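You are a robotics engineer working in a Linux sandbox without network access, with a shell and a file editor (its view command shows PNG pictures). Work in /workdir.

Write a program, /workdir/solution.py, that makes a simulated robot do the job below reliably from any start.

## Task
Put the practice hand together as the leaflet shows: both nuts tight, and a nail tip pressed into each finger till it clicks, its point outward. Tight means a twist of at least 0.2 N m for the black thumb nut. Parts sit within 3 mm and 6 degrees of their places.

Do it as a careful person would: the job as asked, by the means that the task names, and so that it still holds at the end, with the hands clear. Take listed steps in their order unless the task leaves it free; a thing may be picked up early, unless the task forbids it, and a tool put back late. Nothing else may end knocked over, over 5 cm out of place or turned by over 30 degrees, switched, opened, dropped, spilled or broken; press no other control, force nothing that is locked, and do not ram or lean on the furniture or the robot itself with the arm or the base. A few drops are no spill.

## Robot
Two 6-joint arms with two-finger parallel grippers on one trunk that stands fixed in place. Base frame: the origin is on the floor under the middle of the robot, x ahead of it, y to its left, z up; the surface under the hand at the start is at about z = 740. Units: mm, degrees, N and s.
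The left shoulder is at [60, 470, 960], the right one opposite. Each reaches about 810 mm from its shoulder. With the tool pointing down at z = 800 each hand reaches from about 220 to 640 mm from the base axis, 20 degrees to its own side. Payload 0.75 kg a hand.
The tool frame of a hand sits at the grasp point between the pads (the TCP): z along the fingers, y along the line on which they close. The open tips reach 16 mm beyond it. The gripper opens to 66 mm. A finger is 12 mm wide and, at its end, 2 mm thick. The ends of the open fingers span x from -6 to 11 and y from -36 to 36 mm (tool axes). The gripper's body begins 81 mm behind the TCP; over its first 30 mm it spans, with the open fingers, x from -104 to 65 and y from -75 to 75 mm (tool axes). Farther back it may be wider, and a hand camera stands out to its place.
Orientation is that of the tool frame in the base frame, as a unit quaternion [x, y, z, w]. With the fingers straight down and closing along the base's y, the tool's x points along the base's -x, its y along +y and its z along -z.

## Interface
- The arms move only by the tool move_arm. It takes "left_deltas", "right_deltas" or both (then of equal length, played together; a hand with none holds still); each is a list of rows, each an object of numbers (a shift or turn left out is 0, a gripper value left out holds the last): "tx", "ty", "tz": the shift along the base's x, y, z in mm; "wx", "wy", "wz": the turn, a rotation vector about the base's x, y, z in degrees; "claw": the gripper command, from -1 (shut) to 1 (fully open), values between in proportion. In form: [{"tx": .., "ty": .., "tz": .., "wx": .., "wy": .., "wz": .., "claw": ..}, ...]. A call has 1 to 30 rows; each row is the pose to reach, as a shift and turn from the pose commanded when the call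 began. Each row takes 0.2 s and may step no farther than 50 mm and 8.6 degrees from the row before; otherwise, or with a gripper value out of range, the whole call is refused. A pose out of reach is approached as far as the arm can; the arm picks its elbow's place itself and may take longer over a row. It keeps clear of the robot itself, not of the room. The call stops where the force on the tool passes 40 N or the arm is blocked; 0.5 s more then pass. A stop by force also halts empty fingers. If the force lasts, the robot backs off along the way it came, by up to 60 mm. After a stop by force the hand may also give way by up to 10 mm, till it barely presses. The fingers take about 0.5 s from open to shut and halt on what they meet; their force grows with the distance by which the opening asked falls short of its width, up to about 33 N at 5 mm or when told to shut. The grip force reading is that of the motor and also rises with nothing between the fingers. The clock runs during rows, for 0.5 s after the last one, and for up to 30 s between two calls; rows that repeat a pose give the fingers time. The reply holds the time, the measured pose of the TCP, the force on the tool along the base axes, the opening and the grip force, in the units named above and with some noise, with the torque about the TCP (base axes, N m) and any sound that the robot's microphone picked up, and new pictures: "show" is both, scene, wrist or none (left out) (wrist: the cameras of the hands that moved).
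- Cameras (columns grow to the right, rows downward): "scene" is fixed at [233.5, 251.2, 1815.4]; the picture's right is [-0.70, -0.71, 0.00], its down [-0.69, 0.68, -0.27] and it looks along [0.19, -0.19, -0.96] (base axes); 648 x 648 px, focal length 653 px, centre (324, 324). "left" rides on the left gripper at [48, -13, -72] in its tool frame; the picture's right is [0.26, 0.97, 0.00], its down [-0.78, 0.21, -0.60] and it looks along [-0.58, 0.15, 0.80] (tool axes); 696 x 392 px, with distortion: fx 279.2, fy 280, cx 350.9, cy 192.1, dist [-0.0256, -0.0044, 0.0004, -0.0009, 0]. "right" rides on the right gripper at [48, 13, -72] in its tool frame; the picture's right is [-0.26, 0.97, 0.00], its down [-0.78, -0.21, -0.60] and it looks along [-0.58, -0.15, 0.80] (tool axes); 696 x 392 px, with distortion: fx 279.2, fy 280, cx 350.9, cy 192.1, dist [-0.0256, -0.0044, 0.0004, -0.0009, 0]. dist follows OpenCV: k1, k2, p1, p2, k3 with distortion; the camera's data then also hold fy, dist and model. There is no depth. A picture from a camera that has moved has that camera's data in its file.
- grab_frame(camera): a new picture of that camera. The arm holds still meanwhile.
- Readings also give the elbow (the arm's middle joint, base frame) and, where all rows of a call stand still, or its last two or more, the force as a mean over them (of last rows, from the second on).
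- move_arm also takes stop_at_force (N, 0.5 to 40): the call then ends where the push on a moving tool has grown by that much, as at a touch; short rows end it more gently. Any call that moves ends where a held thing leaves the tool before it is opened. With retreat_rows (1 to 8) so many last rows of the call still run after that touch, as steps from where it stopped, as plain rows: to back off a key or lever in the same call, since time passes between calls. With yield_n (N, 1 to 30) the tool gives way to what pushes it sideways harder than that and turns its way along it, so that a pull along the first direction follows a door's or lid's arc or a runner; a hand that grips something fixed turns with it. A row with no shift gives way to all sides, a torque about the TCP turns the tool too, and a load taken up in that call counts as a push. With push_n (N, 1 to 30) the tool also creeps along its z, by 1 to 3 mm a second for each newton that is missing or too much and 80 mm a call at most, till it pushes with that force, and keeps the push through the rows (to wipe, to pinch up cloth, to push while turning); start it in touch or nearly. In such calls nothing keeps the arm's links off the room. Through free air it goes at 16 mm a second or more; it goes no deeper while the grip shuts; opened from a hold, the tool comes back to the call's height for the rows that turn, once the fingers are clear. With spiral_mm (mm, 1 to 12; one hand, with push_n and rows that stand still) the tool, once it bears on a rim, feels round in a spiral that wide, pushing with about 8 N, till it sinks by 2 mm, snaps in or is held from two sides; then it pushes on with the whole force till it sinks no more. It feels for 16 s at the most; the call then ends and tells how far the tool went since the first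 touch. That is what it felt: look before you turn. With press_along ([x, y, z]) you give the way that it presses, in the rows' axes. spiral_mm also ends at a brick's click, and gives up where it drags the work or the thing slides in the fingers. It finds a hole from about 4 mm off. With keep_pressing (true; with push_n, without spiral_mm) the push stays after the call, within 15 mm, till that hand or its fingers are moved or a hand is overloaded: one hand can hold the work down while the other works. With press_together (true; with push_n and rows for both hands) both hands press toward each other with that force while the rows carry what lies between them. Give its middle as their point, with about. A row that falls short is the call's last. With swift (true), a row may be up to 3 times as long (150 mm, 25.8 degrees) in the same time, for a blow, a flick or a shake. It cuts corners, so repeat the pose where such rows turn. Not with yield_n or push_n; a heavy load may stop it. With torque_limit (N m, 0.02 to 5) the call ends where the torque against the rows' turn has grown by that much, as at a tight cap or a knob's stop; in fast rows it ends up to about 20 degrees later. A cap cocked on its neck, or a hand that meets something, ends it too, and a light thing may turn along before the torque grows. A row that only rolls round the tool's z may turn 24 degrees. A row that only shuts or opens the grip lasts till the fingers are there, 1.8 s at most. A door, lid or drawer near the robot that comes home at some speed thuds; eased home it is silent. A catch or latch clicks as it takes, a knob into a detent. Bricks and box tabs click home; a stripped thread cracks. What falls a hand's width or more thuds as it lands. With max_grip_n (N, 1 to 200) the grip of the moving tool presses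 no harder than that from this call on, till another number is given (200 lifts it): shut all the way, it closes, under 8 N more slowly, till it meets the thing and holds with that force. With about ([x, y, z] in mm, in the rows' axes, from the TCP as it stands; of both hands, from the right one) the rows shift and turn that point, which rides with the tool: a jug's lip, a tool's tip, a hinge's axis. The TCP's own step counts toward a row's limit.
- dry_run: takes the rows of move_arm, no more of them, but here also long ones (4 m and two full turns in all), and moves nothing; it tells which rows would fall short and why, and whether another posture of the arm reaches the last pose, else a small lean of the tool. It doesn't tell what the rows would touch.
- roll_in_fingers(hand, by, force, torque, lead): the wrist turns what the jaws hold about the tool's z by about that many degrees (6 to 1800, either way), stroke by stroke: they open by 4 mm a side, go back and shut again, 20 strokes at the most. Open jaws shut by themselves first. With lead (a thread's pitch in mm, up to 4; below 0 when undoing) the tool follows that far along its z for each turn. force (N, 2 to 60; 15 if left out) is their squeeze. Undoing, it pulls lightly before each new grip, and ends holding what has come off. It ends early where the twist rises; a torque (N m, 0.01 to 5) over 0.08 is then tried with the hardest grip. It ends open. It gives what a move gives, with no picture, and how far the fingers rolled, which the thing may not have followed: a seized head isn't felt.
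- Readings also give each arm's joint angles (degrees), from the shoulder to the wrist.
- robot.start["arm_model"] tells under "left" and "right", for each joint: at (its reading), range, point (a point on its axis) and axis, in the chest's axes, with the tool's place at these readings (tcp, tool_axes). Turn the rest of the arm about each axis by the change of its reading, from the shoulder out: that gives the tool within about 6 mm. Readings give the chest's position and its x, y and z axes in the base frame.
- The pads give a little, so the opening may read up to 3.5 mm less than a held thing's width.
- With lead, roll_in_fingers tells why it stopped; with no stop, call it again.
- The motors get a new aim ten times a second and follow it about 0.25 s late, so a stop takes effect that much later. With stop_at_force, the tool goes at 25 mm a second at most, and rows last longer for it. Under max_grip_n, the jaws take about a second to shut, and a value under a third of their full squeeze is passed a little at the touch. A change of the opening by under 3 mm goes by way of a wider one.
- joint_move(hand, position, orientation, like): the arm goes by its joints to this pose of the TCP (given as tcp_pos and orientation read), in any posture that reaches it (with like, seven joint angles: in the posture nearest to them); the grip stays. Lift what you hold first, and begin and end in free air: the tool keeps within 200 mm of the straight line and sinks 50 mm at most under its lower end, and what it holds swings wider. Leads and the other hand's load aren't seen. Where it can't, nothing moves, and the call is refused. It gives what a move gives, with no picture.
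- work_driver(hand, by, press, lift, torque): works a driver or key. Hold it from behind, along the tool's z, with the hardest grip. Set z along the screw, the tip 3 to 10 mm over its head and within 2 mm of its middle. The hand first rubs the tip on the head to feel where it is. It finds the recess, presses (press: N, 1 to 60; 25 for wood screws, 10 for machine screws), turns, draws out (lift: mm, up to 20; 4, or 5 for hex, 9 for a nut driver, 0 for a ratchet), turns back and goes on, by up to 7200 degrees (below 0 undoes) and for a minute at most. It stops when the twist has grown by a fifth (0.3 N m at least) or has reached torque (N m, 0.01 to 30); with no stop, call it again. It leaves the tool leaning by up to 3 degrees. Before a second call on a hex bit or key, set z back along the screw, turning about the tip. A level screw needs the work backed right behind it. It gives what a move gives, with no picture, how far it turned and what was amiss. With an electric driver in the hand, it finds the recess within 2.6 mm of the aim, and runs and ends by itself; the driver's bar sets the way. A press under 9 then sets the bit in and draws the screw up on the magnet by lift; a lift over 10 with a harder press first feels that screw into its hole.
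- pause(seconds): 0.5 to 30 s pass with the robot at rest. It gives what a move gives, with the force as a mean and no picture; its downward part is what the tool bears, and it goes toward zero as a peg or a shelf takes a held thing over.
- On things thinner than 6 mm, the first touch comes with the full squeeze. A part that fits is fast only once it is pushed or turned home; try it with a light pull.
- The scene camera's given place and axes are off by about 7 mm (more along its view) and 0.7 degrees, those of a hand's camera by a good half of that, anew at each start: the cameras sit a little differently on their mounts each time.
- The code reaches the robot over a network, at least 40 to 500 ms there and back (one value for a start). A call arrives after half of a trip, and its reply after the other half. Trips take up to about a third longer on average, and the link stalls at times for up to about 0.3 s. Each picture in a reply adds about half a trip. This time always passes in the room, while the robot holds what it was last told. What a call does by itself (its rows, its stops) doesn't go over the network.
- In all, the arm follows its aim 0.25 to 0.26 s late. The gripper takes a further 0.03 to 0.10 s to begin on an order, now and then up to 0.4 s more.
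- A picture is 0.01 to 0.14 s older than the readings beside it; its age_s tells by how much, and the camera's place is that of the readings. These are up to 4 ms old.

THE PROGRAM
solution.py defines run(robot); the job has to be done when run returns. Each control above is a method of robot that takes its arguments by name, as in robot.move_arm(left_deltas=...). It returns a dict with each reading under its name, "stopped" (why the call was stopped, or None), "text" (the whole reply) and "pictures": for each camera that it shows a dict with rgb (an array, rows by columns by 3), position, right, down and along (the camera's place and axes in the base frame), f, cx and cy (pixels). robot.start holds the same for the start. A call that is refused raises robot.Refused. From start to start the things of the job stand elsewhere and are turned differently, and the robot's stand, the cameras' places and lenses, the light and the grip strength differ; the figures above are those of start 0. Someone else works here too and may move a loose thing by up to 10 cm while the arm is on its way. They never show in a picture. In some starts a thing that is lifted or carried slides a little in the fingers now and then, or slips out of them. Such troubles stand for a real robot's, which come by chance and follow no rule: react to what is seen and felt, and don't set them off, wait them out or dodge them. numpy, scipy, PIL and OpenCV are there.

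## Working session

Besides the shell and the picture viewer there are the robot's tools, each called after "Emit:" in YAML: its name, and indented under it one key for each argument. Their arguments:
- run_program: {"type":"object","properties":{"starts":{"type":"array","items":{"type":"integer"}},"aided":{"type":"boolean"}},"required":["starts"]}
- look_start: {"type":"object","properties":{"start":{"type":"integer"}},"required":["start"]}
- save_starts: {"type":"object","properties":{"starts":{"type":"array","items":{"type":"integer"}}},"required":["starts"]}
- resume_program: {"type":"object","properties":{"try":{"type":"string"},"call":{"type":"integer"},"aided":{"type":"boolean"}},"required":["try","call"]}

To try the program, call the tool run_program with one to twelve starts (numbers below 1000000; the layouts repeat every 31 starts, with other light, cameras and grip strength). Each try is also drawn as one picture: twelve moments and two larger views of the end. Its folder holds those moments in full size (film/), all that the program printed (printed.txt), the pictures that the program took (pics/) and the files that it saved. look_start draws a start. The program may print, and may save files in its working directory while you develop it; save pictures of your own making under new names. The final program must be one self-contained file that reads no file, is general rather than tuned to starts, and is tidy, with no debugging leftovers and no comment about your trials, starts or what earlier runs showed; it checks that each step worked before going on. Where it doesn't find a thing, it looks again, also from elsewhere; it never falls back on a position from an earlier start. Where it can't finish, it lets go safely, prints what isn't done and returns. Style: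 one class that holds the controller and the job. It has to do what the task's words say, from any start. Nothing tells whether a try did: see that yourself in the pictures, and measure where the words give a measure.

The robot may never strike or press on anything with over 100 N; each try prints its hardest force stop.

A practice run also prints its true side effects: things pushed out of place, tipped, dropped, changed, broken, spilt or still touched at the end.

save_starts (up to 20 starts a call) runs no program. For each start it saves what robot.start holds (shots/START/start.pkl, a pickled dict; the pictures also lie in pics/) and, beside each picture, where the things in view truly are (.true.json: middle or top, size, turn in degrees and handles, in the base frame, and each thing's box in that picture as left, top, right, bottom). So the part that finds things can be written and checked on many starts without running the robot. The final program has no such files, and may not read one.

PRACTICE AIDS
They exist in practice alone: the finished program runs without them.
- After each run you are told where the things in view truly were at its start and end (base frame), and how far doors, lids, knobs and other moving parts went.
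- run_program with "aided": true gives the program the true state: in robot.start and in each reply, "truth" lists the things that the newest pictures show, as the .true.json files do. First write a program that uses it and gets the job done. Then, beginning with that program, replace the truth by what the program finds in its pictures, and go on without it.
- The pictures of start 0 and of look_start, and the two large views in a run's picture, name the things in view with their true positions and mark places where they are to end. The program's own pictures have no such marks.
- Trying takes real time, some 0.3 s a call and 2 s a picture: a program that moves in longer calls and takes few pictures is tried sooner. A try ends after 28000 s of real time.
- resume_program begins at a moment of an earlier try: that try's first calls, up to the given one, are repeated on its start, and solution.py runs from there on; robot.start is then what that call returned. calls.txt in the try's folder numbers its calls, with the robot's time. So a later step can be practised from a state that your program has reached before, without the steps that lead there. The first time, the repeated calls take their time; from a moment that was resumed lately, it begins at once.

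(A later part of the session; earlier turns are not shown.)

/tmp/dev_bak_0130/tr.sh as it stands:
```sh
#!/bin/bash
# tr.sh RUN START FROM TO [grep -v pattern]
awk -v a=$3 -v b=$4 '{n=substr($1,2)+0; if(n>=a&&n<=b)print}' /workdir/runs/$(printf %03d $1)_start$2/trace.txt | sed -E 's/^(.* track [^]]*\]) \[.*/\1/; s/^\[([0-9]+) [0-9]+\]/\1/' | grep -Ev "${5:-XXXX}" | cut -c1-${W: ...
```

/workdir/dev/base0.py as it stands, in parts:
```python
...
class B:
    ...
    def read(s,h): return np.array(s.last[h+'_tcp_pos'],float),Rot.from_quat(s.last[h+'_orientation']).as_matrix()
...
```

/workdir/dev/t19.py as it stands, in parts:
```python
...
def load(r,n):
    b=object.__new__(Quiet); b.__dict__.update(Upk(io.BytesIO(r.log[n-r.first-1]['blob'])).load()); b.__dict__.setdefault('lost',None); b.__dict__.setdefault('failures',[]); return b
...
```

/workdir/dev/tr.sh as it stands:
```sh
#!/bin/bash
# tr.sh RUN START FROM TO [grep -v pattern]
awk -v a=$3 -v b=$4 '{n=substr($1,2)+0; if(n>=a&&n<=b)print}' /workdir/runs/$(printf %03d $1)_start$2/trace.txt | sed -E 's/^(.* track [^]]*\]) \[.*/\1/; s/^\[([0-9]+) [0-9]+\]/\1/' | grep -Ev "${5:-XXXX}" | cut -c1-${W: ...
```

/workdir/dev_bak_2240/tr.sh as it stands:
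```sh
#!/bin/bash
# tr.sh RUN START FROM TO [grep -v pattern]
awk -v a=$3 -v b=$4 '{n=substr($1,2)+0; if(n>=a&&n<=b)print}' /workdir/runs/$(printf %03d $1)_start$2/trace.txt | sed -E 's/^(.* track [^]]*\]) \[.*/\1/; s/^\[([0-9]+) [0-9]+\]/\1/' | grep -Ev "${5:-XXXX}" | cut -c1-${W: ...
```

View /workdir/v/a.png

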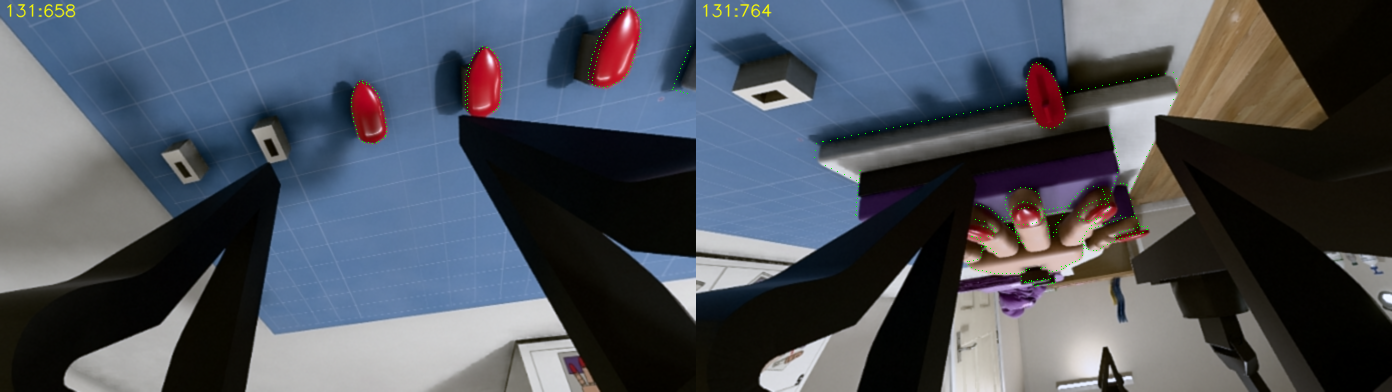

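```bash
cd /workdir/dev; cat > t44.py <<'EOF'
# nail picks: width, force, lateral drag, truth tilt, outcome
import sys,re,glob,pickle,numpy as np
rows=[]
for run in sys.argv[1:]:
  for d in sorted(glob.glob(f'/workdir/runs/{int(run):03d}_start*')):
    T=open(d+'/trace.txt').read().split('\n'); L=pickle.load(open(d+'/log.pkl','rb'))['log']
    idx=[i for i,l in enumerate(T) if 'MOVE' in l]+[len(T)]
    out=[]
    for a,b in zip(idx,idx[1:]):
        if 'MOVE nail' not in T[a] or 'relay' in T[a]: continue
        seg=T[a:b]; cl=[l for l in seg if 'closed' in l]
        if not cl: continue
        nums=lambda s:[float(x) for x in re.findall(r'-?\d+\.?\d*(?:e-?\d+)?',s)]
        n=nums(cl[0]); call=int(n[0]); w,f=n[2:4]; dy=n[5]; dz=n[6]
        ap=[l for l in seg if 'approach' in l][0]; m=nums(ap)[-6:-3]
        tr=[l for l in seg if 'track nail' in l]
        tilt=None; sc=None
        if len(tr)>1:
            c=int(nums(tr[1])[0]); sc=nums(tr[1])[2]; t=L[c-1]['reply'].get('truth')
            if t:
                t=[x for x in t if 'nail' in x['name'] and x['centre'][2]>805]
                if t: tilt=t[0]['tilt']
        tries=sum('enter' in l for l in seg); ok=any('snap' in l for l in seg)
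        out.append(f"{w}/{f:.0f} y{dy:+.1f} z{dz:+.1f} t{tilt} n{tries}{'' if ok else 'X'}")
    if out: print(d.split('/')[-1].replace('_start',':'),' | '.join(out))
EOF
python3 t44.py 29 32; grep -h " push " /workdir/runs/02[6-9]_*/trace.txt /workdir/runs/03*_*/trace.txt | wc -l; grep -B1 -H " push " /workdir/runs/02[6-9]_*/trace.txt /workdir/runs/03*_*/trace.txt | grep snap | cut -c1-100
```

```text
029:35 12.7/33 y+0.2 z-0.2 tNone n2 | 12.1/33 y-1.5 z-0.1 tNone n1X | 12.7/33 y-0.1 z+0.2 tNone n1 | 12.6/33 y-0.0 z+0.3 tNone n1 | 12.7/33 y+0.3 z-0.7 tNone n1 | 0.0/26 y-1.8 z-2.7 tNone n0X | 0.0/26 y-1.3 z-2.0 tNone n0X | 0.0/26 y-1.3 z-0.5 tNone n0X | 0.0/26 y-0.8 z-1.3 tNone n0X
029:40 12.6/33 y+0.2 z+0.1 tNone n1 | 12.8/33 y+0.1 z-0.5 tNone n1 | 12.6/33 y+0.2 z-0.4 tNone n1 | 12.8/33 y-0.3 z-0.1 tNone n1 | 12.6/33 y-0.0 z+0.3 tNone n1
029:42 12.8/33 y-0.6 z-1.6 tNone n1 | 12.6/33 y+0.3 z-0.7 tNone n1 | 12.6/34 y+0.2 z+0.4 tNone n1 | 12.6/33 y+0.6 z-0.6 tNone n0X | 12.4/33 y-0.1 z+0.1 tNone n1 | 9.2/33 y-0.1 z+0.2 tNone n0X | 12.6/33 y-0.6 z+0.2 tNone n1X | 12.4/33 y-0.6 z+1.1 tNone n0X | 10.1/33 y-0.7 z-0.8 tNone n0X | 12.8/34 y+0.1 z+0.1 tNone n0X | 12.8/33 y-2.2 z-0.2 tNone n0X
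029:50 12.4/33 y-0.0 z-0.5 tNone n1 | 12.6/33 y+0.1 z-0.6 tNone n1 | 12.8/33 y-0.1 z-0.3 tNone n1 | 12.6/33 y+0.7 z-0.1 tNone n1 | 12.6/33 y-0.1 z-0.2 tNone n1
029:51 12.7/28 y+0.8 z-0.6 tNone n1 | 12.7/28 y-0.3 z-0.2 tNone n1 | 12.7/28 y-0.2 z-0.1 tNone n1 | 12.7/28 y-0.1 z-0.6 tNone n1 | 12.7/28 y-0.2 z+0.1 tNone n1
029:52 12.7/24 y+0.1 z+0.0 tNone n1 | 12.5/24 y-0.5 z-0.1 tNone n1 | 12.7/24 y-0.5 z+0.2 tNone n1 | 13.0/24 y-0.1 z-0.6 tNone n1 | 12.7/24 y-0.8 z-0.6 tNone n1
029:53 12.7/28 y-0.1 z-0.1 tNone n6 | 12.7/27 y-0.2 z+0.7 tNone n1 | 12.7/27 y+0.7 z-0.0 tNone n1 | 12.7/27 y-0.3 z-0.1 tNone n1 | 12.7/27 y-0.4 z-0.7 tNone n7
029:55 12.8/26 y+0.1 z-0.2 tNone n1 | 12.7/25 y+0.0 z-0.5 tNone n1 | 12.8/26 y+0.2 z+0.7 tNone n11X | 12.5/26 y-1.1 z+0.4 tNone n1X | 12.8/26 y-0.3 z+0.1 tNone n1 | 12.8/26 y-0.8 z-0.7 tNone n1
029:59 12.6/33 y-0.0 z+0.3 tNone n1 | 12.8/33 y-0.1 z-0.4 tNone n1 | 12.8/33 y+0.2 z-0.2 tNone n1 | 12.8/33 y+0.0 z-0.3 tNone n1 | 12.8/33 y+0.2 z-0.2 tNone n0X | 12.8/33 y-0.5 z-0.5 tNone n1
029:61 12.6/33 y-0.5 z-0.0 tNone n1 | 12.4/33 y+0.0 z+0.5 tNone n1 | 12.8/33 y-0.7 z+0.1 tNone n1 | 12.8/33 y-0.7 z-0.6 tNone n1 | 12.8/33 y-0.8 z-0.8 tNone n4
029:65 13.0/24 y+0.1 z-0.3 tNone n1 | 13.0/24 y-0.3 z-0.3 tNone n1 | 13.0/23 y-0.0 z-0.5 tNone n1 | 13.0/24 y-0.5 z-0.2 tNone n2 | 12.6/24 y-0.1 z+0.5 tNone n12X | 13.0/24 y-1.1 z+0.2 tNone n1
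032:122 12.6/33 y+0.7 z+0.4 tNone n1 | 12.8/33 y+0.2 z+0.2 t10 n1 | 12.8/33 y+0.1 z+1.2 t5 n1 | 12.8/33 y+0.5 z-0.7 t9 n1 | 12.8/33 y+0.3 z-0.1 t8 n1
032:124 12.8/23 y+0.7 z-0.6 tNone n7X | 13.0/22 y-0.1 z-1.0 tNone n1 | 12.6/24 y-0.2 z-0.9 t8 n1 | 12.8/23 y-0.3 z-0.7 t4 n1 | 12.8/23 y-0.4 z-0.4 t3 n1 | 13.0/22 y-1.0 z+0.2 tNone n1
032:125 12.5/33 y-0.5 z+0.4 t6 n1 | 12.5/33 y+0.0 z-0.6 t5 n1 | 12.5/33 y+0.8 z-0.8 tNone n1 | 12.7/33 y+0.7 z-0.5 t4 n4 | 12.5/34 y-0.1 z-0.1 tNone n1
032:129 12.7/33 y+0.1 z-0.5 tNone n1 | 12.7/33 y+0.5 z+0.5 tNone n1 | 12.7/33 y+0.3 z-0.3 t1 n1 | 12.7/33 y+0.1 z-0.4 t6 n1 | 12.7/33 y-0.2 z-1.0 t5 n1
032:131 12.8/33 y+0.5 z+0.2 tNone n1 | 12.5/33 y+0.2 z-0.4 tNone n1 | 12.2/33 y-1.6 z-0.6 t22 n1X | 12.8/33 y-0.1 z-0.5 t1 n1 | 12.8/33 y+0.0 z-0.5 t2 n1 | 12.8/33 y-1.9 z-0.5 t177 n1X
032:132 12.7/30 y-0.2 z+0.1 tNone n1 | 12.7/30 y-0.2 z-0.5 tNone n1 | 12.7/30 y+0.1 z-0.5 t1 n4 | 13.0/30 y-0.9 z-0.9 t5 n1 | 12.7/30 y-0.0 z-0.4 t11 n1
032:134 12.7/28 y+0.5 z-0.4 tNone n1 | 12.7/28 y+0.2 z-0.0 t6 n1 | 12.8/29 y+0.3 z-0.5 t4 n1 | 12.7/28 y-0.5 z-0.4 t6 n1 | 12.8/28 y-0.2 z-0.5 tNone n1
032:136 13.0/25 y+0.7 z+0.1 tNone n1 | 13.0/25 y-0.3 z-0.3 t5 n1 | 13.0/25 y-0.2 z+0.4 tNone n1 | 12.8/25 y-0.3 z+0.0 t2 n1 | 13.0/25 y+0.1 z-0.8 t5 n1
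032:137 12.8/28 y-0.5 z-0.8 t3 n2 | 12.8/29 y-0.1 z-0.9 tNone n1 | 12.8/28 y+0.2 z-0.3 t1 n1 | 12.6/28 y+0.1 z+0.1 tNone n1 | 12.8/28 y-0.3 z-0.1 t1 n1
032:139 12.6/30 y-0.1 z-0.5 tNone n2 | 12.6/30 y+0.0 z+0.2 t4 n1 | 12.6/30 y-0.0 z-0.7 tNone n1 | 12.8/30 y-0.1 z-0.2 t1 n1 | 12.8/30 y-0.1 z-0.9 t7 n1
032:178 12.5/29 y+0.2 z+0.7 t6 n1 | 12.7/29 y-0.1 z+0.1 tNone n1 | 12.5/30 y+0.2 z-0.9 tNone n1 | 12.7/29 y+0.5 z+0.1 t4 n1 | 12.7/29 y-0.4 z-0.0 t3 n1X | 12.7/26 y+0.5 z+0.4 t7 n11X | 12.7/29 y-1.2 z-0.5 t1 n1
16
/workdir/runs/032_start129/trace.txt-[673 1181] TEXT heard: snap
/workdir/runs/032_start178/trace.txt-[674 1154] TEXT heard: snap
```

```bash
cd /workdir/dev; W=170 bash tr.sh 32 131 606 667 "press|enter|askew"; cat R.py | head -50; python3 - <<EOF
import pickle,numpy as np
np.set_printoptions(precision=2,suppress=True,linewidth=200)
L=pickle.load(open('/workdir/runs/032_start131/log.pkl','rb'))['log']
for i in range(657,667):
    r=L[i-1]['reply']; print(i,L[i-1]['kw'].get('right_deltas'),r['right_tcp_pos'],r['right_joint angles'],r['right_force'],r['right_gripper_width'])
EOF
```

```text
606 track nut 1.0 151 [-0.58 1.9 -6.72 0.14 -0.11 0.15]
606 NOTE nut [-0.88 1.58 -0.07]
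606 MOVE nail of the thumb 0.1 right [0.8 0. 0.5] [0. 0. 180.] [276.3 33.5 797.3 -141.8 0.3] 
610 track nail 0.99 82 [0.5 -0.08 -0.42 0.04 0.52 -0.13]
614 approach [5.4 -0.6 -6.9] [2.1 0.2 -2.5] [0.1 0.3 -0.3] [-0. -0.3 -0.1]
615 closed 12.8 33.0 [-0.45 0.53 0.22 0.11 -0.28 -0.02]
618 track nail 0.94 70 [0.72 0.5 0.31 0.84 -0.94 -0.16]
618 track thumb 0.88 90 [0.02 1.41 -0.09 0. -0.16 0.48]
623 approach [3.1 1.9 -6.3] [1.8 0.9 -2.] [1.7 0.2 -1.2] [-1.2 -0.2 -0.] [0. 0. 0.2]
628 TEXT heard: snap
628 seated [-0.04 0.05 -0.65]
632 MOVE nail of the index finger 0.1 right [0.8 0. 0.5] [0. 0. 180.] [305.8 -49.7 797.4 -106. 0.7] 
634 track nail 1.0 81 [0.33 0.17 -0.48 0.04 0.53 -0.19]
638 approach [3.7 0.3 -7.2] [1.3 0.2 -1.5] [-0.1 0.2 -0.2] [-0. -0.4 -0.]
639 closed 12.5 32.9 [-1.48 0.17 -0.4 0. -0.05 0.12]
642 track nail 0.95 70 [0.25 1.39 0.26 0.07 -0.07 0.1]
642 track medium finger 0.94 104 [-0.48 2.05 -0.46 0.17 -0.15 1.05]
647 approach [4.4 -0. -6.3] [0.3 -0.2 -2.6] [0.3 0.2 -1.2] [-0. 0.2 -0.3] [-0.1 0.1 -0.1]
652 TEXT heard: snap
652 seated [-0.32 -0.19 -0.71]
656 MOVE nail of the middle finger 0.1 right [0.8 0. 0.5] [0. 0. 180.] [337.4 -64.1 797.7 -95.9 0.5] 
658 track nail 0.99 84 [0.52 0.18 -0.47 0.06 0.51 -0.31]
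663 approach [2.5 0.3 -6.9] [0.3 0.4 -2.] [-0.6 0.4 -1.3] [-1.1 0.4 -0.8] [-0.1 -0. -0.]
664 closed 12.2 32.8 [-1.83 -1.64 -0.64 -0.2 0.42 -0.1]
667 track nail 0.84 74 [0.12 0.78 0.22 -0.3 0.06 1.07]
667 track long finger 0.93 105 [-0.75 1.99 -0.66 0.24 0.06 -0.34]
from V import *
import json
class Run:
    def __init__(s,n,st=None):
        s.dir=rundir(n,st); d=pickle.load(open(s.dir+'/log.pkl','rb')); s.log=d['log']; s.start=d['start']; s.first=d.get('first',0)
        s.files={}
        for h in HANDS:
            fs=sorted([f for f in glob.glob(f'{s.dir}/pics/*_{h}.png') if not f.endswith(f'/000_{h}.png')],key=lambda f:int(f.split('/')[-1].split('_')[0]))
            idx=[i for i,l in enumerate(s.log) if h in l['pics']]
            for i,f in zip(idx,fs[len(fs)-len(idx):] if len(fs)>len(idx) else fs): s.files[i]=(h,f)
        s.maps={}
        s.idx=sorted(s.files)
        s.cal=next((l['after'] for l in s.log if l.get('after') and all(abs(e).sum()>0 for e in l['after']['errors'])),None)
    def arm(s,h,st):
        k=HANDS.index(h)
        return Record(name=h,shoulder=np.add(s.start['chest position'],s.start['arm_model'][h]['point'][1]),errors=st['errors'][k].copy(),mount=st['mounts'][k],gains=st['gains'][k])
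    def view(s,i):
        h,f=s.files[i]; l=s.log[i]; st=l['after'] if all(abs(e).sum()>0 for e in l['after']['errors']) else s.cal
        a=s.arm(h,st); p=json.load(open(f[:-4]+'.json')); p['rgb']=cv2.imread(f)[:,:,::-1]
        if h not in s.maps: s.maps[h]=lens_maps(p)
        v=make_view(p,s.maps[h],a.gains); v.joints=joints_for(a.shoulder,HandBuilder.read_pose(l['reply'],h)); v.opening=l['reply'][h+'_gripper_width']; place_view(v,a); v.arm=a; v.i=i
        return v
    def at(s,n):
        "view for trace tag [n ..]"
        return s.view(max(i for i in s.idx if i<n-s.first))
    def things(s,i,when='after'): return [(FORMS[t[0]],t[1]) for t in s.log[i][when]['things']]
    def show(s,ns,scale=1,box=None,cols=2,when='after',plain=False,gamma=1):
        ims=[]
        for n in ns:
            v=s.at(n); th=[] if plain else s.things(v.i,when)
            ims.append(draw2(v,th,scale,box,gamma))
        mont(ims,'/workdir/v/a.png',cols,1,list(ns))
    def builder(s,cls=None,n=None):
        b=object.__new__(cls or Quiet); st=s.cal if n is None else s.log[s.at(n).i]['after']
        b.mat=st['mat']; b.things=[]; b.steps=leaflet_steps(); b.rest=None; b.lost=None; b.hunches=[]; b.dice=np.random.default_rng(0); b.mishaps=0; b.arms=[s.arm(h,st) for h in HANDS]
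        for a in b.arms: a.held=None
        return b
def draw2(view,bodies,scale=1,box=None,gamma=1):
    im=draw(view,[],scale,box,gamma); o=np.zeros(2) if box is None else np.array(box[:2])
    for k,b in enumerate(bodies):
        m=outline(view,b[0],b[1],bodies[:k]+bodies[k+1:],400)
        if m is None: continue
        for p in ((m.pixels-o+0.5)*scale-0.5)[::2 if scale<2 else 1]:
            x,y=np.round(p).astype(int)
            if 0<=x<im.shape[1] and 0<=y<im.shape[0]: im[y:y+1+(scale>2),x:x+1+(scale>2)]=(0,255,0)
    return im
class Quiet(HandBuilder):
    def say(self,*a): print(' '.join(' '.join(str(x).split()) for x in a))
    def where(self,T): return np.r_[T[:3,3],yaw_of(T),tilt_of(T)].round(1)
657 [{'tx': 101.30027, 'ty': -195.06406, 'tz': -49.73358, 'wx': 1.74489, 'wy': 1.01216, 'wz': -74.62513}, 14] [411.4, -231.8, 811.1] [35.0, 27.3, 0.0, 101.7, -2.4, 50.9, 33.5] [0.0, -0.8, 2.6] 65.8
658 [{'tx': 0.0, 'ty': 0.0, 'tz': 0.0, 'wx': 0.0, 'wy': 0.0, 'wz': 0.0}, 1] [411.3, -231.9, 810.7] [35.0, 27.3, 0.0, 101.7, -2.4, 50.9, 33.5] [-0.5, -0.1, 2.3] 65.8
659 [{'tx': -2.08435, 'ty': -1.54385, 'tz': -18.42384, 'wx': 0.06724, 'wy': 0.56578, 'wz': 0.36652}, 3] [409.6, -231.4, 794.6] [35.0, 29.2, 0.0, 102.3, -1.9, 48.5, 33.2] [0.7, 1.6, 2.5] 33.8
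660 [{'tx': 9.60604, 'ty': 5.98893, 'tz': -9.48612, 'wx': 0.38981, 'wy': -0.79792, 'wz': 0.1749}, 4] [414.1, -229.8, 780.6] [34.8, 31.8, 0.0, 100.9, -1.9, 47.7, 32.9] [-5.6, -2.6, 1.3] 33.8
661 [{'tx': 1.16025, 'ty': 0.99931, 'tz': -4.7972, 'wx': 0.0, 'wy': 0.0, 'wz': 0.0}, 2] [416.0, -228.7, 775.7] [34.8, 32.7, 0.0, 100.4, -1.9, 47.4, 32.9] [-5.2, -3.3, 2.1] 33.8
662 [{'tx': -0.55859, 'ty': 1.11633, 'tz': -1.3866, 'wx': 0.0, 'wy': 0.0, 'wz': 0.0}, 2] [416.6, -228.2, 775.0] [34.8, 32.8, 0.0, 100.3, -1.9, 47.1, 32.9] [-2.8, -2.6, 2.5] 33.8
663 [{'tx': -0.12623, 'ty': 0.2344, 'tz': -0.88719, 'wx': 0.0, 'wy': 0.0, 'wz': 0.0}, 2] [417.0, -227.9, 774.5] [34.8, 32.9, 0.0, 100.3, -1.9, 47.0, 32.9] [-2.9, -2.1, 2.5] 33.8
664 [{'tx': 0.0, 'ty': 0.0, 'tz': 0.0, 'wx': 0.0, 'wy': 0.0, 'wz': 0.0, 'claw': -1.0}, 1] [417.7, -226.5, 774.4] [35.0, 32.9, 0.0, 100.3, -2.1, 46.5, 33.2] [-1.9, -0.8, -0.1] 12.2
665 [{'tx': 6.20887, 'ty': 2.63936, 'tz': 30.96592, 'wx': 0.87363, 'wy': -1.49813, 'wz': 0.03617}, 6] [418.5, -226.9, 793.7] [35.0, 30.6, 0.0, 99.8, -2.4, 49.4, 33.0] [-1.3, -1.2, -3.7] 12.2
666 [{'tx': -83.84671, 'ty': 195.25257, 'tz': 38.27461, 'wx': -4.12296, 'wy': -0.45287, 'wz': 83.72169}, 16] [340.9, -31.5, 839.0] [58.2, 40.3, 0.0, 71.5, -2.3, 67.5, -27.7] [-3.5, -5.5, 1.2] 12.2
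```

```bash
cd /workdir/dev; grep -n -B4 -A12 "closed 12.1" /workdir/runs/029_start35/trace.txt | sed -E 's/^(.* track [^]]*\]) \[.*/\1/' | cut -c1-170
```

```text
327-[733 1246] askew 0.2
328-[737 1251] MOVE nail of the index finger 0.1 right [0.8 0. 0.5] [0. 0. 180.] [356. -13.8 796.5 -113.9 0.2] 
329-[739 1256] track nail 0.99 83 [0.18 0.34 -0.67 -0.1 0.54 -0.07]
330-[743 1260] approach [2.1 -0.6 -7.5] [1.5 -0.3 -2.3] [-0.4 0. -0.3] [-0. -0. -0.4]
331:[744 1261] closed 12.1 33.0 [-0.56 -1.53 -0.13 -0.31 -0.01 -0.14]
332-[747 1268] track nail 0.79 71 [0.43 0.6 0.27 0.49 -0.31 1.32]
333-[747 1268] track rest 0.92 61 [-0.3 -0.05 -0.12 0.03 0. 0.06]
334-[747 1268] track medium finger 0.89 102 [-1.4 1.19 -0.02 -0.02 -0.07 1.16]
335-[751 1272] approach [1.9 0.1 -7.7] [0.6 0.2 -2.5] [-0.2 0.3 -0.8] [-0.1 0.1 -0.1]
336-[752 1273] enter [0.62 0.22 5.61] [-5.1 -6.6 1.4]
337-[753 1274] press 3 [0. 0. 0.] -> [-0.31 -1.11 2.9] [1.2 2.2 3.6] 12.1
338-[754 1275] press 7 [-0.31 -1.11 2.9] -> [0.24 -0.27 2.76] [0.5 -2.2 7.] 12.1
339-[755 1276] press 12 [0.24 -0.27 2.76] -> [0.64 -0.68 2.28] [2.1 1.7 10.4] 12.1
340-[756 1278] press 16 [0.64 -0.68 2.28] -> [0.89 -1.41 0.27] [1.1 -0.4 13.5] 10.1
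341-[757 1279] press 20 [0.89 -1.41 0.27] -> [0.73 -1.34 0.08] [-1.1 -5. 15.8] 10.1
342-[758 1280] press 24 [0.73 -1.34 0.08] -> [1.03 -1.23 -0.2] [0.6 -2.4 18.8] 10.1
343-[761 1285] track nail 0.77 55 [1.51 1.41 -0.7 25.29 0.39 -1.32]
```

```bash
cd /workdir/dev; W=130 bash tr.sh 32 129 645 680 "approach"; echo; W=130 bash tr.sh 32 178 645 680 approach; echo; W=120 bash tr.sh 32 178 750 990 "approach|track short|press (3|7|12|20|24) "
```

```text
646 closed 12.7 33.2 [-1.56 0.53 0.49 -0.23 0.11 -0.28]
649 track nail 0.92 72 [-0.18 0.92 0.17 0.93 0.22 0.6]
649 track medium finger 0.83 100 [0.3 -0.83 0.27 0.05 -0.05 1.03]
654 enter [0.67 0.3 6.92] [-4.9 -5.8 0.7]
655 press 3 [0. 0. 0.] -> [-0.29 -0.84 4.92] [0.2 0.8 2.] 12.7
656 press 7 [-0.29 -0.84 4.92] -> [-1.03 -2.08 3.16] [-3.3 -2.1 5.9] 12.7
657 press 12 [-1.03 -2.08 3.16] -> [-0.61 -1.55 2.93] [-1. -1.8 9.8] 12.7
658 press 16 [-0.61 -1.55 2.93] -> [-1.46 0.09 -0.22] [-1.6 -0.5 9.3] 12.7
659 press 20 [-1.46 0.09 -0.22] -> [-1.21 0.19 -0.6] [-0.3 2.4 15.9] 12.7
660 press 24 [-1.21 0.19 -0.6] -> [-1.21 0.19 -0.69] [-0.4 1.7 17.2] 12.7
661 press 28 [-1.21 0.19 -0.69] -> [-1.22 0.18 -0.88] [-1.8 -0.1 18.5] 12.7
662 track nail 0.89 71 [0.05 -0.06 -0.03 0.68 0.17 0.14]
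662 seated [-1.17 0.03 -0.91]
662 askew -1.0
667 track rest 0.95 83 [-0.2 -0.52 0.56 -0.03 -0.09 -0.05]
667 final 0.96 [-1.14 0.32 -0.7 0.01 -0.26 -0.13]
672 push 3 [-0.13 0.93 -1.78] [3.1 7.4 3.9]
673 TEXT heard: snap
673 push 8 [0.09 1.34 -2.29] [2.7 5.5 8.7]
677 track rest 0.97 107 [0.48 -0.1 0.1 -0.02 -0.03 -0.08]
677 final 0.99 [-1.72 0.29 -0.82 0.01 -0.45 -0.38]
677 MOVE nail of the middle finger 0.1 right [0.8 0. 0.5] [0. 0. 180.] [390.6 -90.8 797.5 -68.8 1.] 
679 track nail 1.0 79 [0.51 0.59 -0.62 -0.03 0.45 0.14]

645 closed 12.7 29.0 [-0.99 0.45 0.11 0.04 0.22 -0.46]
648 track nail 0.95 70 [-0.16 1.32 0.45 1.39 0.4 0.34]
648 track medium finger 0.92 106 [-3.01 -0.94 -0.02 -0.03 0.09 -4.84]
655 enter [0.9 0.64 6.62] [-5.8 -7.2 1.5]
656 press 3 [0. 0. 0.] -> [-0.18 -0.57 4.55] [1.7 3.1 5.4] 12.7
657 press 7 [-0.18 -0.57 4.55] -> [0.03 -0.44 4.34] [1.8 2.5 8.1] 12.7
658 press 12 [0.03 -0.44 4.34] -> [0.58 -0.63 4.14] [1.8 4.1 12.5] 12.7
659 press 16 [0.58 -0.63 4.14] -> [0.82 -0.51 4.04] [0.8 1.4 13.6] 12.7
660 press 20 [0.82 -0.51 4.04] -> [0.53 -0.5 3.94] [-1.5 -1.9 16.6] 12.7
661 press 24 [0.53 -0.5 3.94] -> [0.52 -0.31 3.64] [-2. -1.7 17.7] 12.7
662 press 28 [0.52 -0.31 3.64] -> [-0.6 0.44 -0.38] [3.6 6.3 18.1] 12.7
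663 track nail 0.94 69 [0.06 0.43 0.2 -0.62 0.08 1.02]
663 seated [-0.54 0.87 -0.17]
663 askew -7.6
668 track rest 0.99 79 [-0.05 0.24 0.09 0.06 0.01 0.05]
668 final 0.99 [0.34 0.56 0.06 -0.34 -0.01 1.35]
673 push 3 [1.04 -0.33 -0.82] [1.5 0.8 5.]
674 TEXT heard: snap
674 push 8 [1.04 -0.85 -1.53] [0.1 -1.1 7.6]
678 track rest 0.9 132 [-0.96 -0.14 0.15 0.04 -0.01 0.15]
678 final 1.0 [0.27 -0.55 0.17 0.1 0.08 1.97]
678 MOVE nail of the little finger 0.7 right [0.8 0. 0.5] [16. -0. 179.] [425.1 -36.2 796.5 -67.7 0.4] 
680 track nail 0.99 86 [1.25 -0.23 -0.37 0.03 0.49 0.25]

754 closed 12.7 25.8 [-0.81 0.49 0.44 -0.25 0.07 0.58]
757 track nail 0.9 75 [0.08 0.12 -0.38 -4.76 -1.47 -0.1]
762 enter [0.71 0.36 7.2] [-5. -5.2 0.9]
766 press 16 [-0.1 -0.38 3.9] -> [-0.62 -1.03 3.58] [-1.1 -0.4 12.9] 12.7
769 press 28 [-0.37 -0.85 1.68] -> [-0.16 -0.95 -0.31] [1.8 0.7 18.] 12.7
770 track nail 0.83 27 [-1.01 2. 1.64 62.57 21.11 1.34]
773 track nail 0.91 66 [1.12 -1.79 1.48 -57.2 -32.3 -0.99]
776 level 4 [0.66 -0.8 -3.59 -0.18 -0.01 0.11] 12.7
777 level 7 [0.75 -0.91 -3.58 -0.05 0.1 -0.07] 12.7
778 level 9 [0.75 -0.91 -3.58 -0.05 0.11 -0.1] 12.7
781 track nail 0.92 65 [0.21 -0.44 4.72 -4.98 -1.98 0.82]
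786 enter [-0.02 0.39 6.28] [-7.1 -6. 1.3]
790 press 16 [-0.04 -0.42 4.] -> [-0.48 0.36 3.69] [-2. -1.2 12.] 12.7
793 press 28 [-0.1 0.21 3.] -> [-0.52 0.4 2.79] [-0.9 -0.9 18.9] 12.9
796 track nail 0.93 66 [-0. 0.03 -0.01 0.28 0.08 -0.02]
802 enter [0.19 -0.65 5.35] [-5.9 -5.9 2.1]
806 press 16 [-0.32 -0.07 4.55] -> [-0.27 -0.95 4.44] [-2.3 -1.5 11.8] 12.7
809 press 28 [-0.23 -0.58 4.44] -> [-0.11 -1.32 4.33] [-0.1 0.2 18.6] 12.7
812 track nail 0.94 65 [-0.03 0.15 0.1 0.36 0.1 0.04]
819 enter [1.39 1.38 6.29] [-5.1 -3.5 2.]
823 press 16 [-0.01 0. 4.39] -> [0.27 0.68 4.08] [-2. 0.1 10.4] 12.7
826 press 28 [-0.58 0.12 3.38] -> [-0.15 0.67 3.19] [2.8 4.4 18.1] 12.9
829 track nail 0.93 65 [-0.01 0.02 -0. 0.2 0. 0.06]
836 enter [0.06 -0.16 5.88] [-6. -6.7 0.3]
840 press 16 [0.71 -0.67 4.58] -> [-0.35 -0.91 4.48] [-1.4 -1.1 11.9] 12.7
843 press 28 [0.65 -0.8 4.26] -> [-0.28 -1.01 4.27] [0.1 0.1 18.2] 12.7
846 track nail 0.93 65 [-0.01 0.03 -0.02 0.03 -0.02 0.03]
855 track nail 0.92 65 [0.01 0. -0.02 0.04 -0.05 -0.03]
861 enter [0.95 1.82 6.64] [-4.2 -5.9 2.5]
865 press 16 [-0.19 -0.15 4.06] -> [-0.6 0.77 3.96] [-0.3 -1.2 11.4] 12.9
868 press 28 [-0.27 -0.23 3.44] -> [-0.52 0.78 3.25] [0.2 0.8 19.] 12.9
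871 track nail 0.95 65 [0.01 0.1 0.01 0.32 0.02 -0.11]
874 level 4 [0.8 0.22 -3.55 -0.01 -0.11 0.09] 12.7
875 level 7 [0.9 0.23 -3.55 0.1 -0.06 -0.01] 12.7
876 level 9 [0.9 0.14 -3.55 0.09 -0.06 -0.01] 12.7
879 track nail 0.93 67 [0.18 -0.69 5.14 -5.11 -1.83 0.42]
885 enter [0.04 -0.44 6.4] [-6. -5.9 1.9]
889 press 16 [0.12 -0.04 5.11] -> [-0.55 -1.2 5.1] [-2.8 -3.1 12.7] 12.7
892 press 28 [0.08 -0.69 5.01] -> [-0.3 -1.87 4.8] [1.2 1.2 19.5] 12.7
895 track nail 0.94 65 [-0.03 0.16 0.12 0.42 0.19 0.15]
900 enter [1.25 0.29 6.55] [-5.6 -5.8 2.1]
904 press 16 [0. -0.64 4.86] -> [0.96 -0.49 4.85] [-1.4 -1.3 13.1] 12.7
907 press 28 [-0.02 -0.94 4.77] -> [1.21 -0.54 4.66] [3.8 4.1 20.8] 12.7
910 track nail 0.94 64 [-0.03 0.04 0. 0.08 0.01 0.09]
915 enter [-1.13 1.01 6.65] [-6.7 -7.4 2.3]
919 press 16 [-0.11 0.07 5.05] -> [-1.32 0.53 4.76] [-1. -0.5 11.1] 12.9
922 press 28 [-0.2 -0.26 4.24] -> [-1.21 0.4 4.03] [-0.1 0.6 18.4] 12.9
925 track nail 0.92 64 [-0.01 0.02 -0.01 0.11 -0.01 0.01]
930 enter [1. -0.69 6.03] [-4.9 -4.4 1.8]
934 press 16 [0.22 0.06 5.01] -> [0.6 -1.44 5.02] [3.4 3.2 13.6] 12.7
937 press 28 [0.23 -0.9 4.91] -> [0.59 -2.36 4.71] [-2.9 -3.8 19.6] 12.7
940 track nail 0.93 64 [0. 0.13 0.1 0.43 0.16 -0.05]
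946 enter [1.3 1.61 6.29] [-5.4 -6.5 1.]
950 press 16 [-0.08 -0.66 4.79] -> [0.46 0.62 4.69] [3.3 1.7 11.7] 12.7
953 press 28 [-0.28 -0.65 4.39] -> [0. 0.47 3.89] [1. 1.6 16.6] 12.9
954 TROUBLE the nail of the little finger does not go on
956 track nail 0.95 66 [0. 0.11 0. 0.29 0.08 -0.03]
968 found nail 0.96 [476.8 -141. 754.1 -90.4 21.]
968 MOVE nail of the little finger 1.3 right [0.8 0. 0.5] [0. 0. 180.] [420.4 -38.9 796. -72.4 1.] 
970 track nail 0.98 89 [-0.19 0.67 -0.87 -0.86 -0.17 0.27]
976 closed 12.7 29.2 [-1.13 -1.18 -0.53 0.03 0.1 -0.09]
979 track nail 0.97 76 [0.28 -0.59 -0.56 -0.39 -0.14 -0.02]
984 enter [1.18 1.36 7.25] [-2.1 -2.2 1.4]
988 TEXT heard: snap
988 press 16 [-0.05 -0.07 2.79] -> [-0.72 -0.66 -0.4] [-3.7 -4.5 11.1] 12.7
988 seated [-0.72 -0.66 -0.4]
988 askew -7.6
```

```bash
cd /workdir/dev; cat > t45.py <<'EOF'
# per nail try: height at 12 N, force of snap
import sys,re,glob
nums=lambda s:[float(x) for x in re.findall(r'-?\d+\.?\d*(?:e-?\d+)?',s)]
for run in sys.argv[1:]:
  for d in sorted(glob.glob(f'/workdir/runs/{int(run):03d}_start*')):
    T=open(d+'/trace.txt').read().split('\n')
    idx=[i for i,l in enumerate(T) if 'MOVE' in l]+[len(T)]; out=[]
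    for a,b in zip(idx,idx[1:]):
        if 'MOVE nail' not in T[a] or 'relay' in T[a]: continue
        s=''; lean=nums(T[a])[6]; snap=False; last=None
        for l in T[a:b]:
            if ' enter ' in l: s+=' '; last=None
            if 'snap' in l: snap=True
            if ' press ' in l:
                n=nums(l); f,z=n[2],n[8]
                if f==12: s+=f'{z:.1f}'
                if snap: s+=f'!{f:.0f}'; snap=False
                elif last is not None and f>12 and last-z>1.5: s+=f'v{f:.0f}'
                last=z
            if ' push ' in l and snap: s+='P!'; snap=False
            if 'level 4' in l: s+=' L'
        if s: out.append((f'({lean:.0f})' if lean else '')+s.strip())
    if out: print(d.split('/')[-1].replace('_start',':'),' | '.join(out))
EOF
python3 t45.py 29 32
```

```text
029:35 (16)4.6 3.2!16 | 2.3v16 L | 3.1!16 | 3.6v16!20 | -0.0!12
029:40 (16)2.6!16 | 3.1!16 | 4.3!16 | 2.6!16 | (16)3.8v16!20
029:42 (28)0.2!12 | 2.2!16 | 3.4!16 | 2.9!16 | -0.2 L
029:50 (28)1.1!12 | 1.5v16!20 | (16)3.1!16 | (16)1.5!16 | (48)4.0v16 L
029:51 (16)3.3!20 | 3.5!20 | 3.8!16 | 2.1!16 | 0.3!12
029:52 0.0!12 | 3.2!16 | 1.6!12 | 2.7!16 | 2.9!16
029:53 (16)4.6 4.7 4.5 4.7 4.7 L 3.2!16 | 0.9!12 | 1.8!16 | 1.6!12 | (16)2.7 2.4 2.5 3.2 3.8 L 3.9 1.6!16
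029:55 (16)2.4!20 | 3.0!16 | 2.0 L 3.2v20 L 3.5v20v24 L 1.4 L 2.7v16 L 2.7v16 L 0.8 L 2.9v20 L 0.9 L 2.7v16 L 2.6 L | 0.8 L | 3.1!16 | -0.1!12
029:59 (16)2.7!16 | 2.4v16!20 | 2.8!16 | 2.2!16 | (16)1.4!16
029:61 (16)1.2!12 | 3.1!16 | 2.5!16 | (16)2.4!16 | (16)3.2 3.5 3.7 -1.0!12
029:65 (16)2.8!16 | 2.3!16 | 3.2!16 | 4.7 3.4!16 | (16)4.1 4.4 4.3 4.4 4.2 L 3.0 2.9 L 2.5 L 4.6 4.2 L 4.4 4.2 | (16)4.5v20!24
032:122 (28)3.6v16!24 | 2.4!16 | (16)2.5!20 | (16)0.6!12 | (39)!7
032:124 (16)4.6v28 3.5 2.7 2.5 3.4 2.8 2.4 L | (16)3.6!16 | 2.3!16 | 3.3!16 | (16)4.4!16 | (16)!7
032:125 (16)2.2!20 | 2.1!16 | 3.5v16!20 | 3.8 3.6 3.5 1.9!16 | 2.7!16
032:129 1.9!16 | 2.9v16P! | 2.5!16 | 2.0!16 | 0.9!16
032:131 1.4!16 | 3.0!16 | 2.6v16 | 3.2!20 | 3.7!20 | 0.7
032:132 (16)3.3!16 | 3.0!16 | 3.5 3.8 4.1 4.3!20 | (16)3.0!16 | (16)0.5!16
032:134 (16)0.1!12 | 2.5!16 | 2.5!16 | 4.7v28 | 4.8!28
032:136 (16)4.4!16 | 2.4!16 | 3.7!16 | 2.2!16 | (16)2.4!20
032:137 (16)4.0 3.8!24 | 3.1!16 | 2.3!16 | 4.5!28 | 2.4!16
032:139 (16)4.6 2.7!16 | 4.2!20 | 2.5!16 | 4.1!20 | (16)2.5!16
032:178 3.0!16 | 3.5v16!20 | 2.2!16 | 4.1v28P! | (16)4.0v24v28 | (16)3.9v28 L 4.0 4.5 4.4 4.6 4.1 L 5.1 4.9 5.0 5.0 4.8 | 2.8!16
```

```bash
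cd /workdir/dev; ls /workdir/runs/032_start134 /workdir/runs | head -30; W=130 bash tr.sh 32 134 0 2000 | grep -B16 -A8 "askew -[67]" | grep -v approach; grep -n "PEGS\|^FINGERS\|^STUDS" p3_models.py; cat > t46.py <<'EOF'
import sys,glob,pickle,numpy as np
np.set_printoptions(precision=1,suppress=True,linewidth=200)
for run in sys.argv[1:]:
  for d in sorted(glob.glob(f'/workdir/runs/{int(run):03d}_start*')):
    L=pickle.load(open(d+'/log.pkl','rb'))['log']
    for l in L[::-1]:
        t=l['reply'].get('truth') or []
        r=[x for x in t if x['name']=='hand rest']; f=[x for x in t if 'practice finger' in x['name']]
        if r and len(f)==4 and all(x['centre'][2]>790 for x in f):
            a=np.radians(r[0]['yaw']-90); R=np.array([[np.cos(a),np.sin(a)],[-np.sin(a),np.cos(a)]])
            rows=sorted([(*(R@np.subtract(x['centre'],r[0]['centre'])[:2]),(x['yaw']-r[0]['yaw']+180)%360-180) for x in f],key=lambda p:p[1])
            print(d[-12:],*[np.array(p) for p in rows]); break
EOF
python3 t46.py 32
```

```text
/workdir/runs:
003_start0
004_start0
005_start0
006_start0
006_start31
006_start62
006_start93
007_start0
007_start31
007_start62
008_start0
009_start0
010_start15
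010_start23
010_start5
010_start8
011_start116
011_start23
011_start54
011_start85
012_start0
013_start31
014_start62
015_start54
015_start85
016_start0
017_start0
017_start31
018_start116
741 closed 12.7 27.6 [-1.14 -0.47 -0.42 -0.06 -0.02 -0.24]
744 track nail 0.93 72 [0.2 0.94 0.05 0.24 0. 0.74]
744 track medium finger 0.94 102 [-3.38 1.25 -0.03 -0.02 -0.04 -4.06]
749 enter [0.67 1.08 7.29] [-3.1 -2.3 2.6]
750 press 3 [0. 0. 0.] -> [-0.44 -1.54 5.16] [-2.1 -2. 1.5] 12.7
751 press 7 [-0.44 -1.54 5.16] -> [-0.45 -1.55 4.75] [-3.6 -5.8 5.4] 12.7
752 press 12 [-0.45 -1.55 4.75] -> [0.08 -0.53 4.65] [-3.7 -6.2 7.7] 12.7
753 press 16 [0.08 -0.53 4.65] -> [0.38 -0.51 4.34] [2.6 2.6 13.4] 12.6
754 press 20 [0.38 -0.51 4.34] -> [0.49 -0.52 4.25] [0.1 -1.1 15.7] 12.6
755 press 24 [0.49 -0.52 4.25] -> [0.77 -0.79 3.86] [0.8 -0.8 16.7] 12.6
756 press 28 [0.77 -0.79 3.86] -> [-0.08 0.18 0.54] [4.5 6.8 10.1] 12.8
757 TEXT heard: snap
757 track nail 0.94 71 [0.38 0.21 0.17 0.35 0.15 1.07]
757 seated [0.26 0.58 -1.55]
757 askew -6.9
761 MOVE nail of the little finger 0.1 right [0.8 0. 0.5] [0. 0. 180.] [424. -40.2 794.5 -90.9 1.4] 
763 track nail 0.99 81 [0.53 -0.07 -0.44 -0.05 0.34 -0.32]
768 closed 12.8 27.7 [0.36 -0.21 -0.49 -0. -0.33 -0.09]
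771 track nail 0.95 71 [0.2 0.42 0.21 0.54 -0.19 0.77]
771 track short finger 0.93 96 [0.03 -0.15 0.38 -0.26 0. 0.19]
781 track nail 0.95 71 [0.01 -0.1 -0.02 0.77 -0.11 0.54]
11:STUDS, PINS, POST = [(-93, 10), (-27, 10)], [(82, -40), (82, 60)], (-2, -70)
12:PEGS = [(7, -36, -50), (59, -33, -15), (59, -11, -4.5), (59, 11, 5), (59, 33, 16.5)]
14:FINGERS = {'thumb': (82.5, 22, 36), 'long finger': (105.5, 19.2, 24), 'medium finger': (93.5, 18.3, 24),
92:                  *[(WHITE, prism(oblong(12, 4, *peg), 10, 16.8)) for peg in PEGS]),
032_start122 [ 49.6 -31.6 -13. ] [56.5 -5.2 -5. ] [50.  23.1  4. ] [43.6 50.4 16. ]
032_start124 [ 48.1 -31.3 -12. ] [55.2 -5.1 -4. ] [50.2 23.8  6. ] [43.3 49.5 14. ]
032_start125 [ 48.1 -32.7 -13. ] [54.6 -5.8 -4. ] [49.5 21.8  4. ] [43. 50. 17.]
032_start129 [ 48.9 -33.9 -15. ] [56.3 -8.5 -8. ] [50.7 20.2  0. ] [43.3 49.8 16. ]
032_start131 [ 47.6 -34.2 -17. ] [56.1 -5.  -4. ] [50.6 20.9  1. ] [42.1 51.7 18. ]
032_start132 [ 48.6 -33.2 -15. ] [55.1 -4.  -4. ] [48.6 23.9  6. ] [41.1 50.7 15. ]
032_start134 [ 48.5 -32.6 -14. ] [56.6 -5.8 -4. ] [50.4 19.5  0. ] [43.4 50.9 17. ]
032_start136 [ 48.7 -34.  -16. ] [56.3 -3.9 -4. ] [50.1 23.6  5. ] [42.8 50.7 15. ]
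032_start137 [ 48.9 -32.8 -14. ] [55.8 -5.9 -4. ] [51.2 20.9  3. ] [42.9 49.8 17. ]
032_start139 [ 48.9 -33.8 -16. ] [55.8 -7.4 -7. ] [50.5 20.1  0. ] [44.  48.5 13. ]
032_start178 [ 49.4 -32.4 -13. ] [56.7 -6.  -5. ] [50.9 19.6  0. ] [43.4 48.4 13. ]
```

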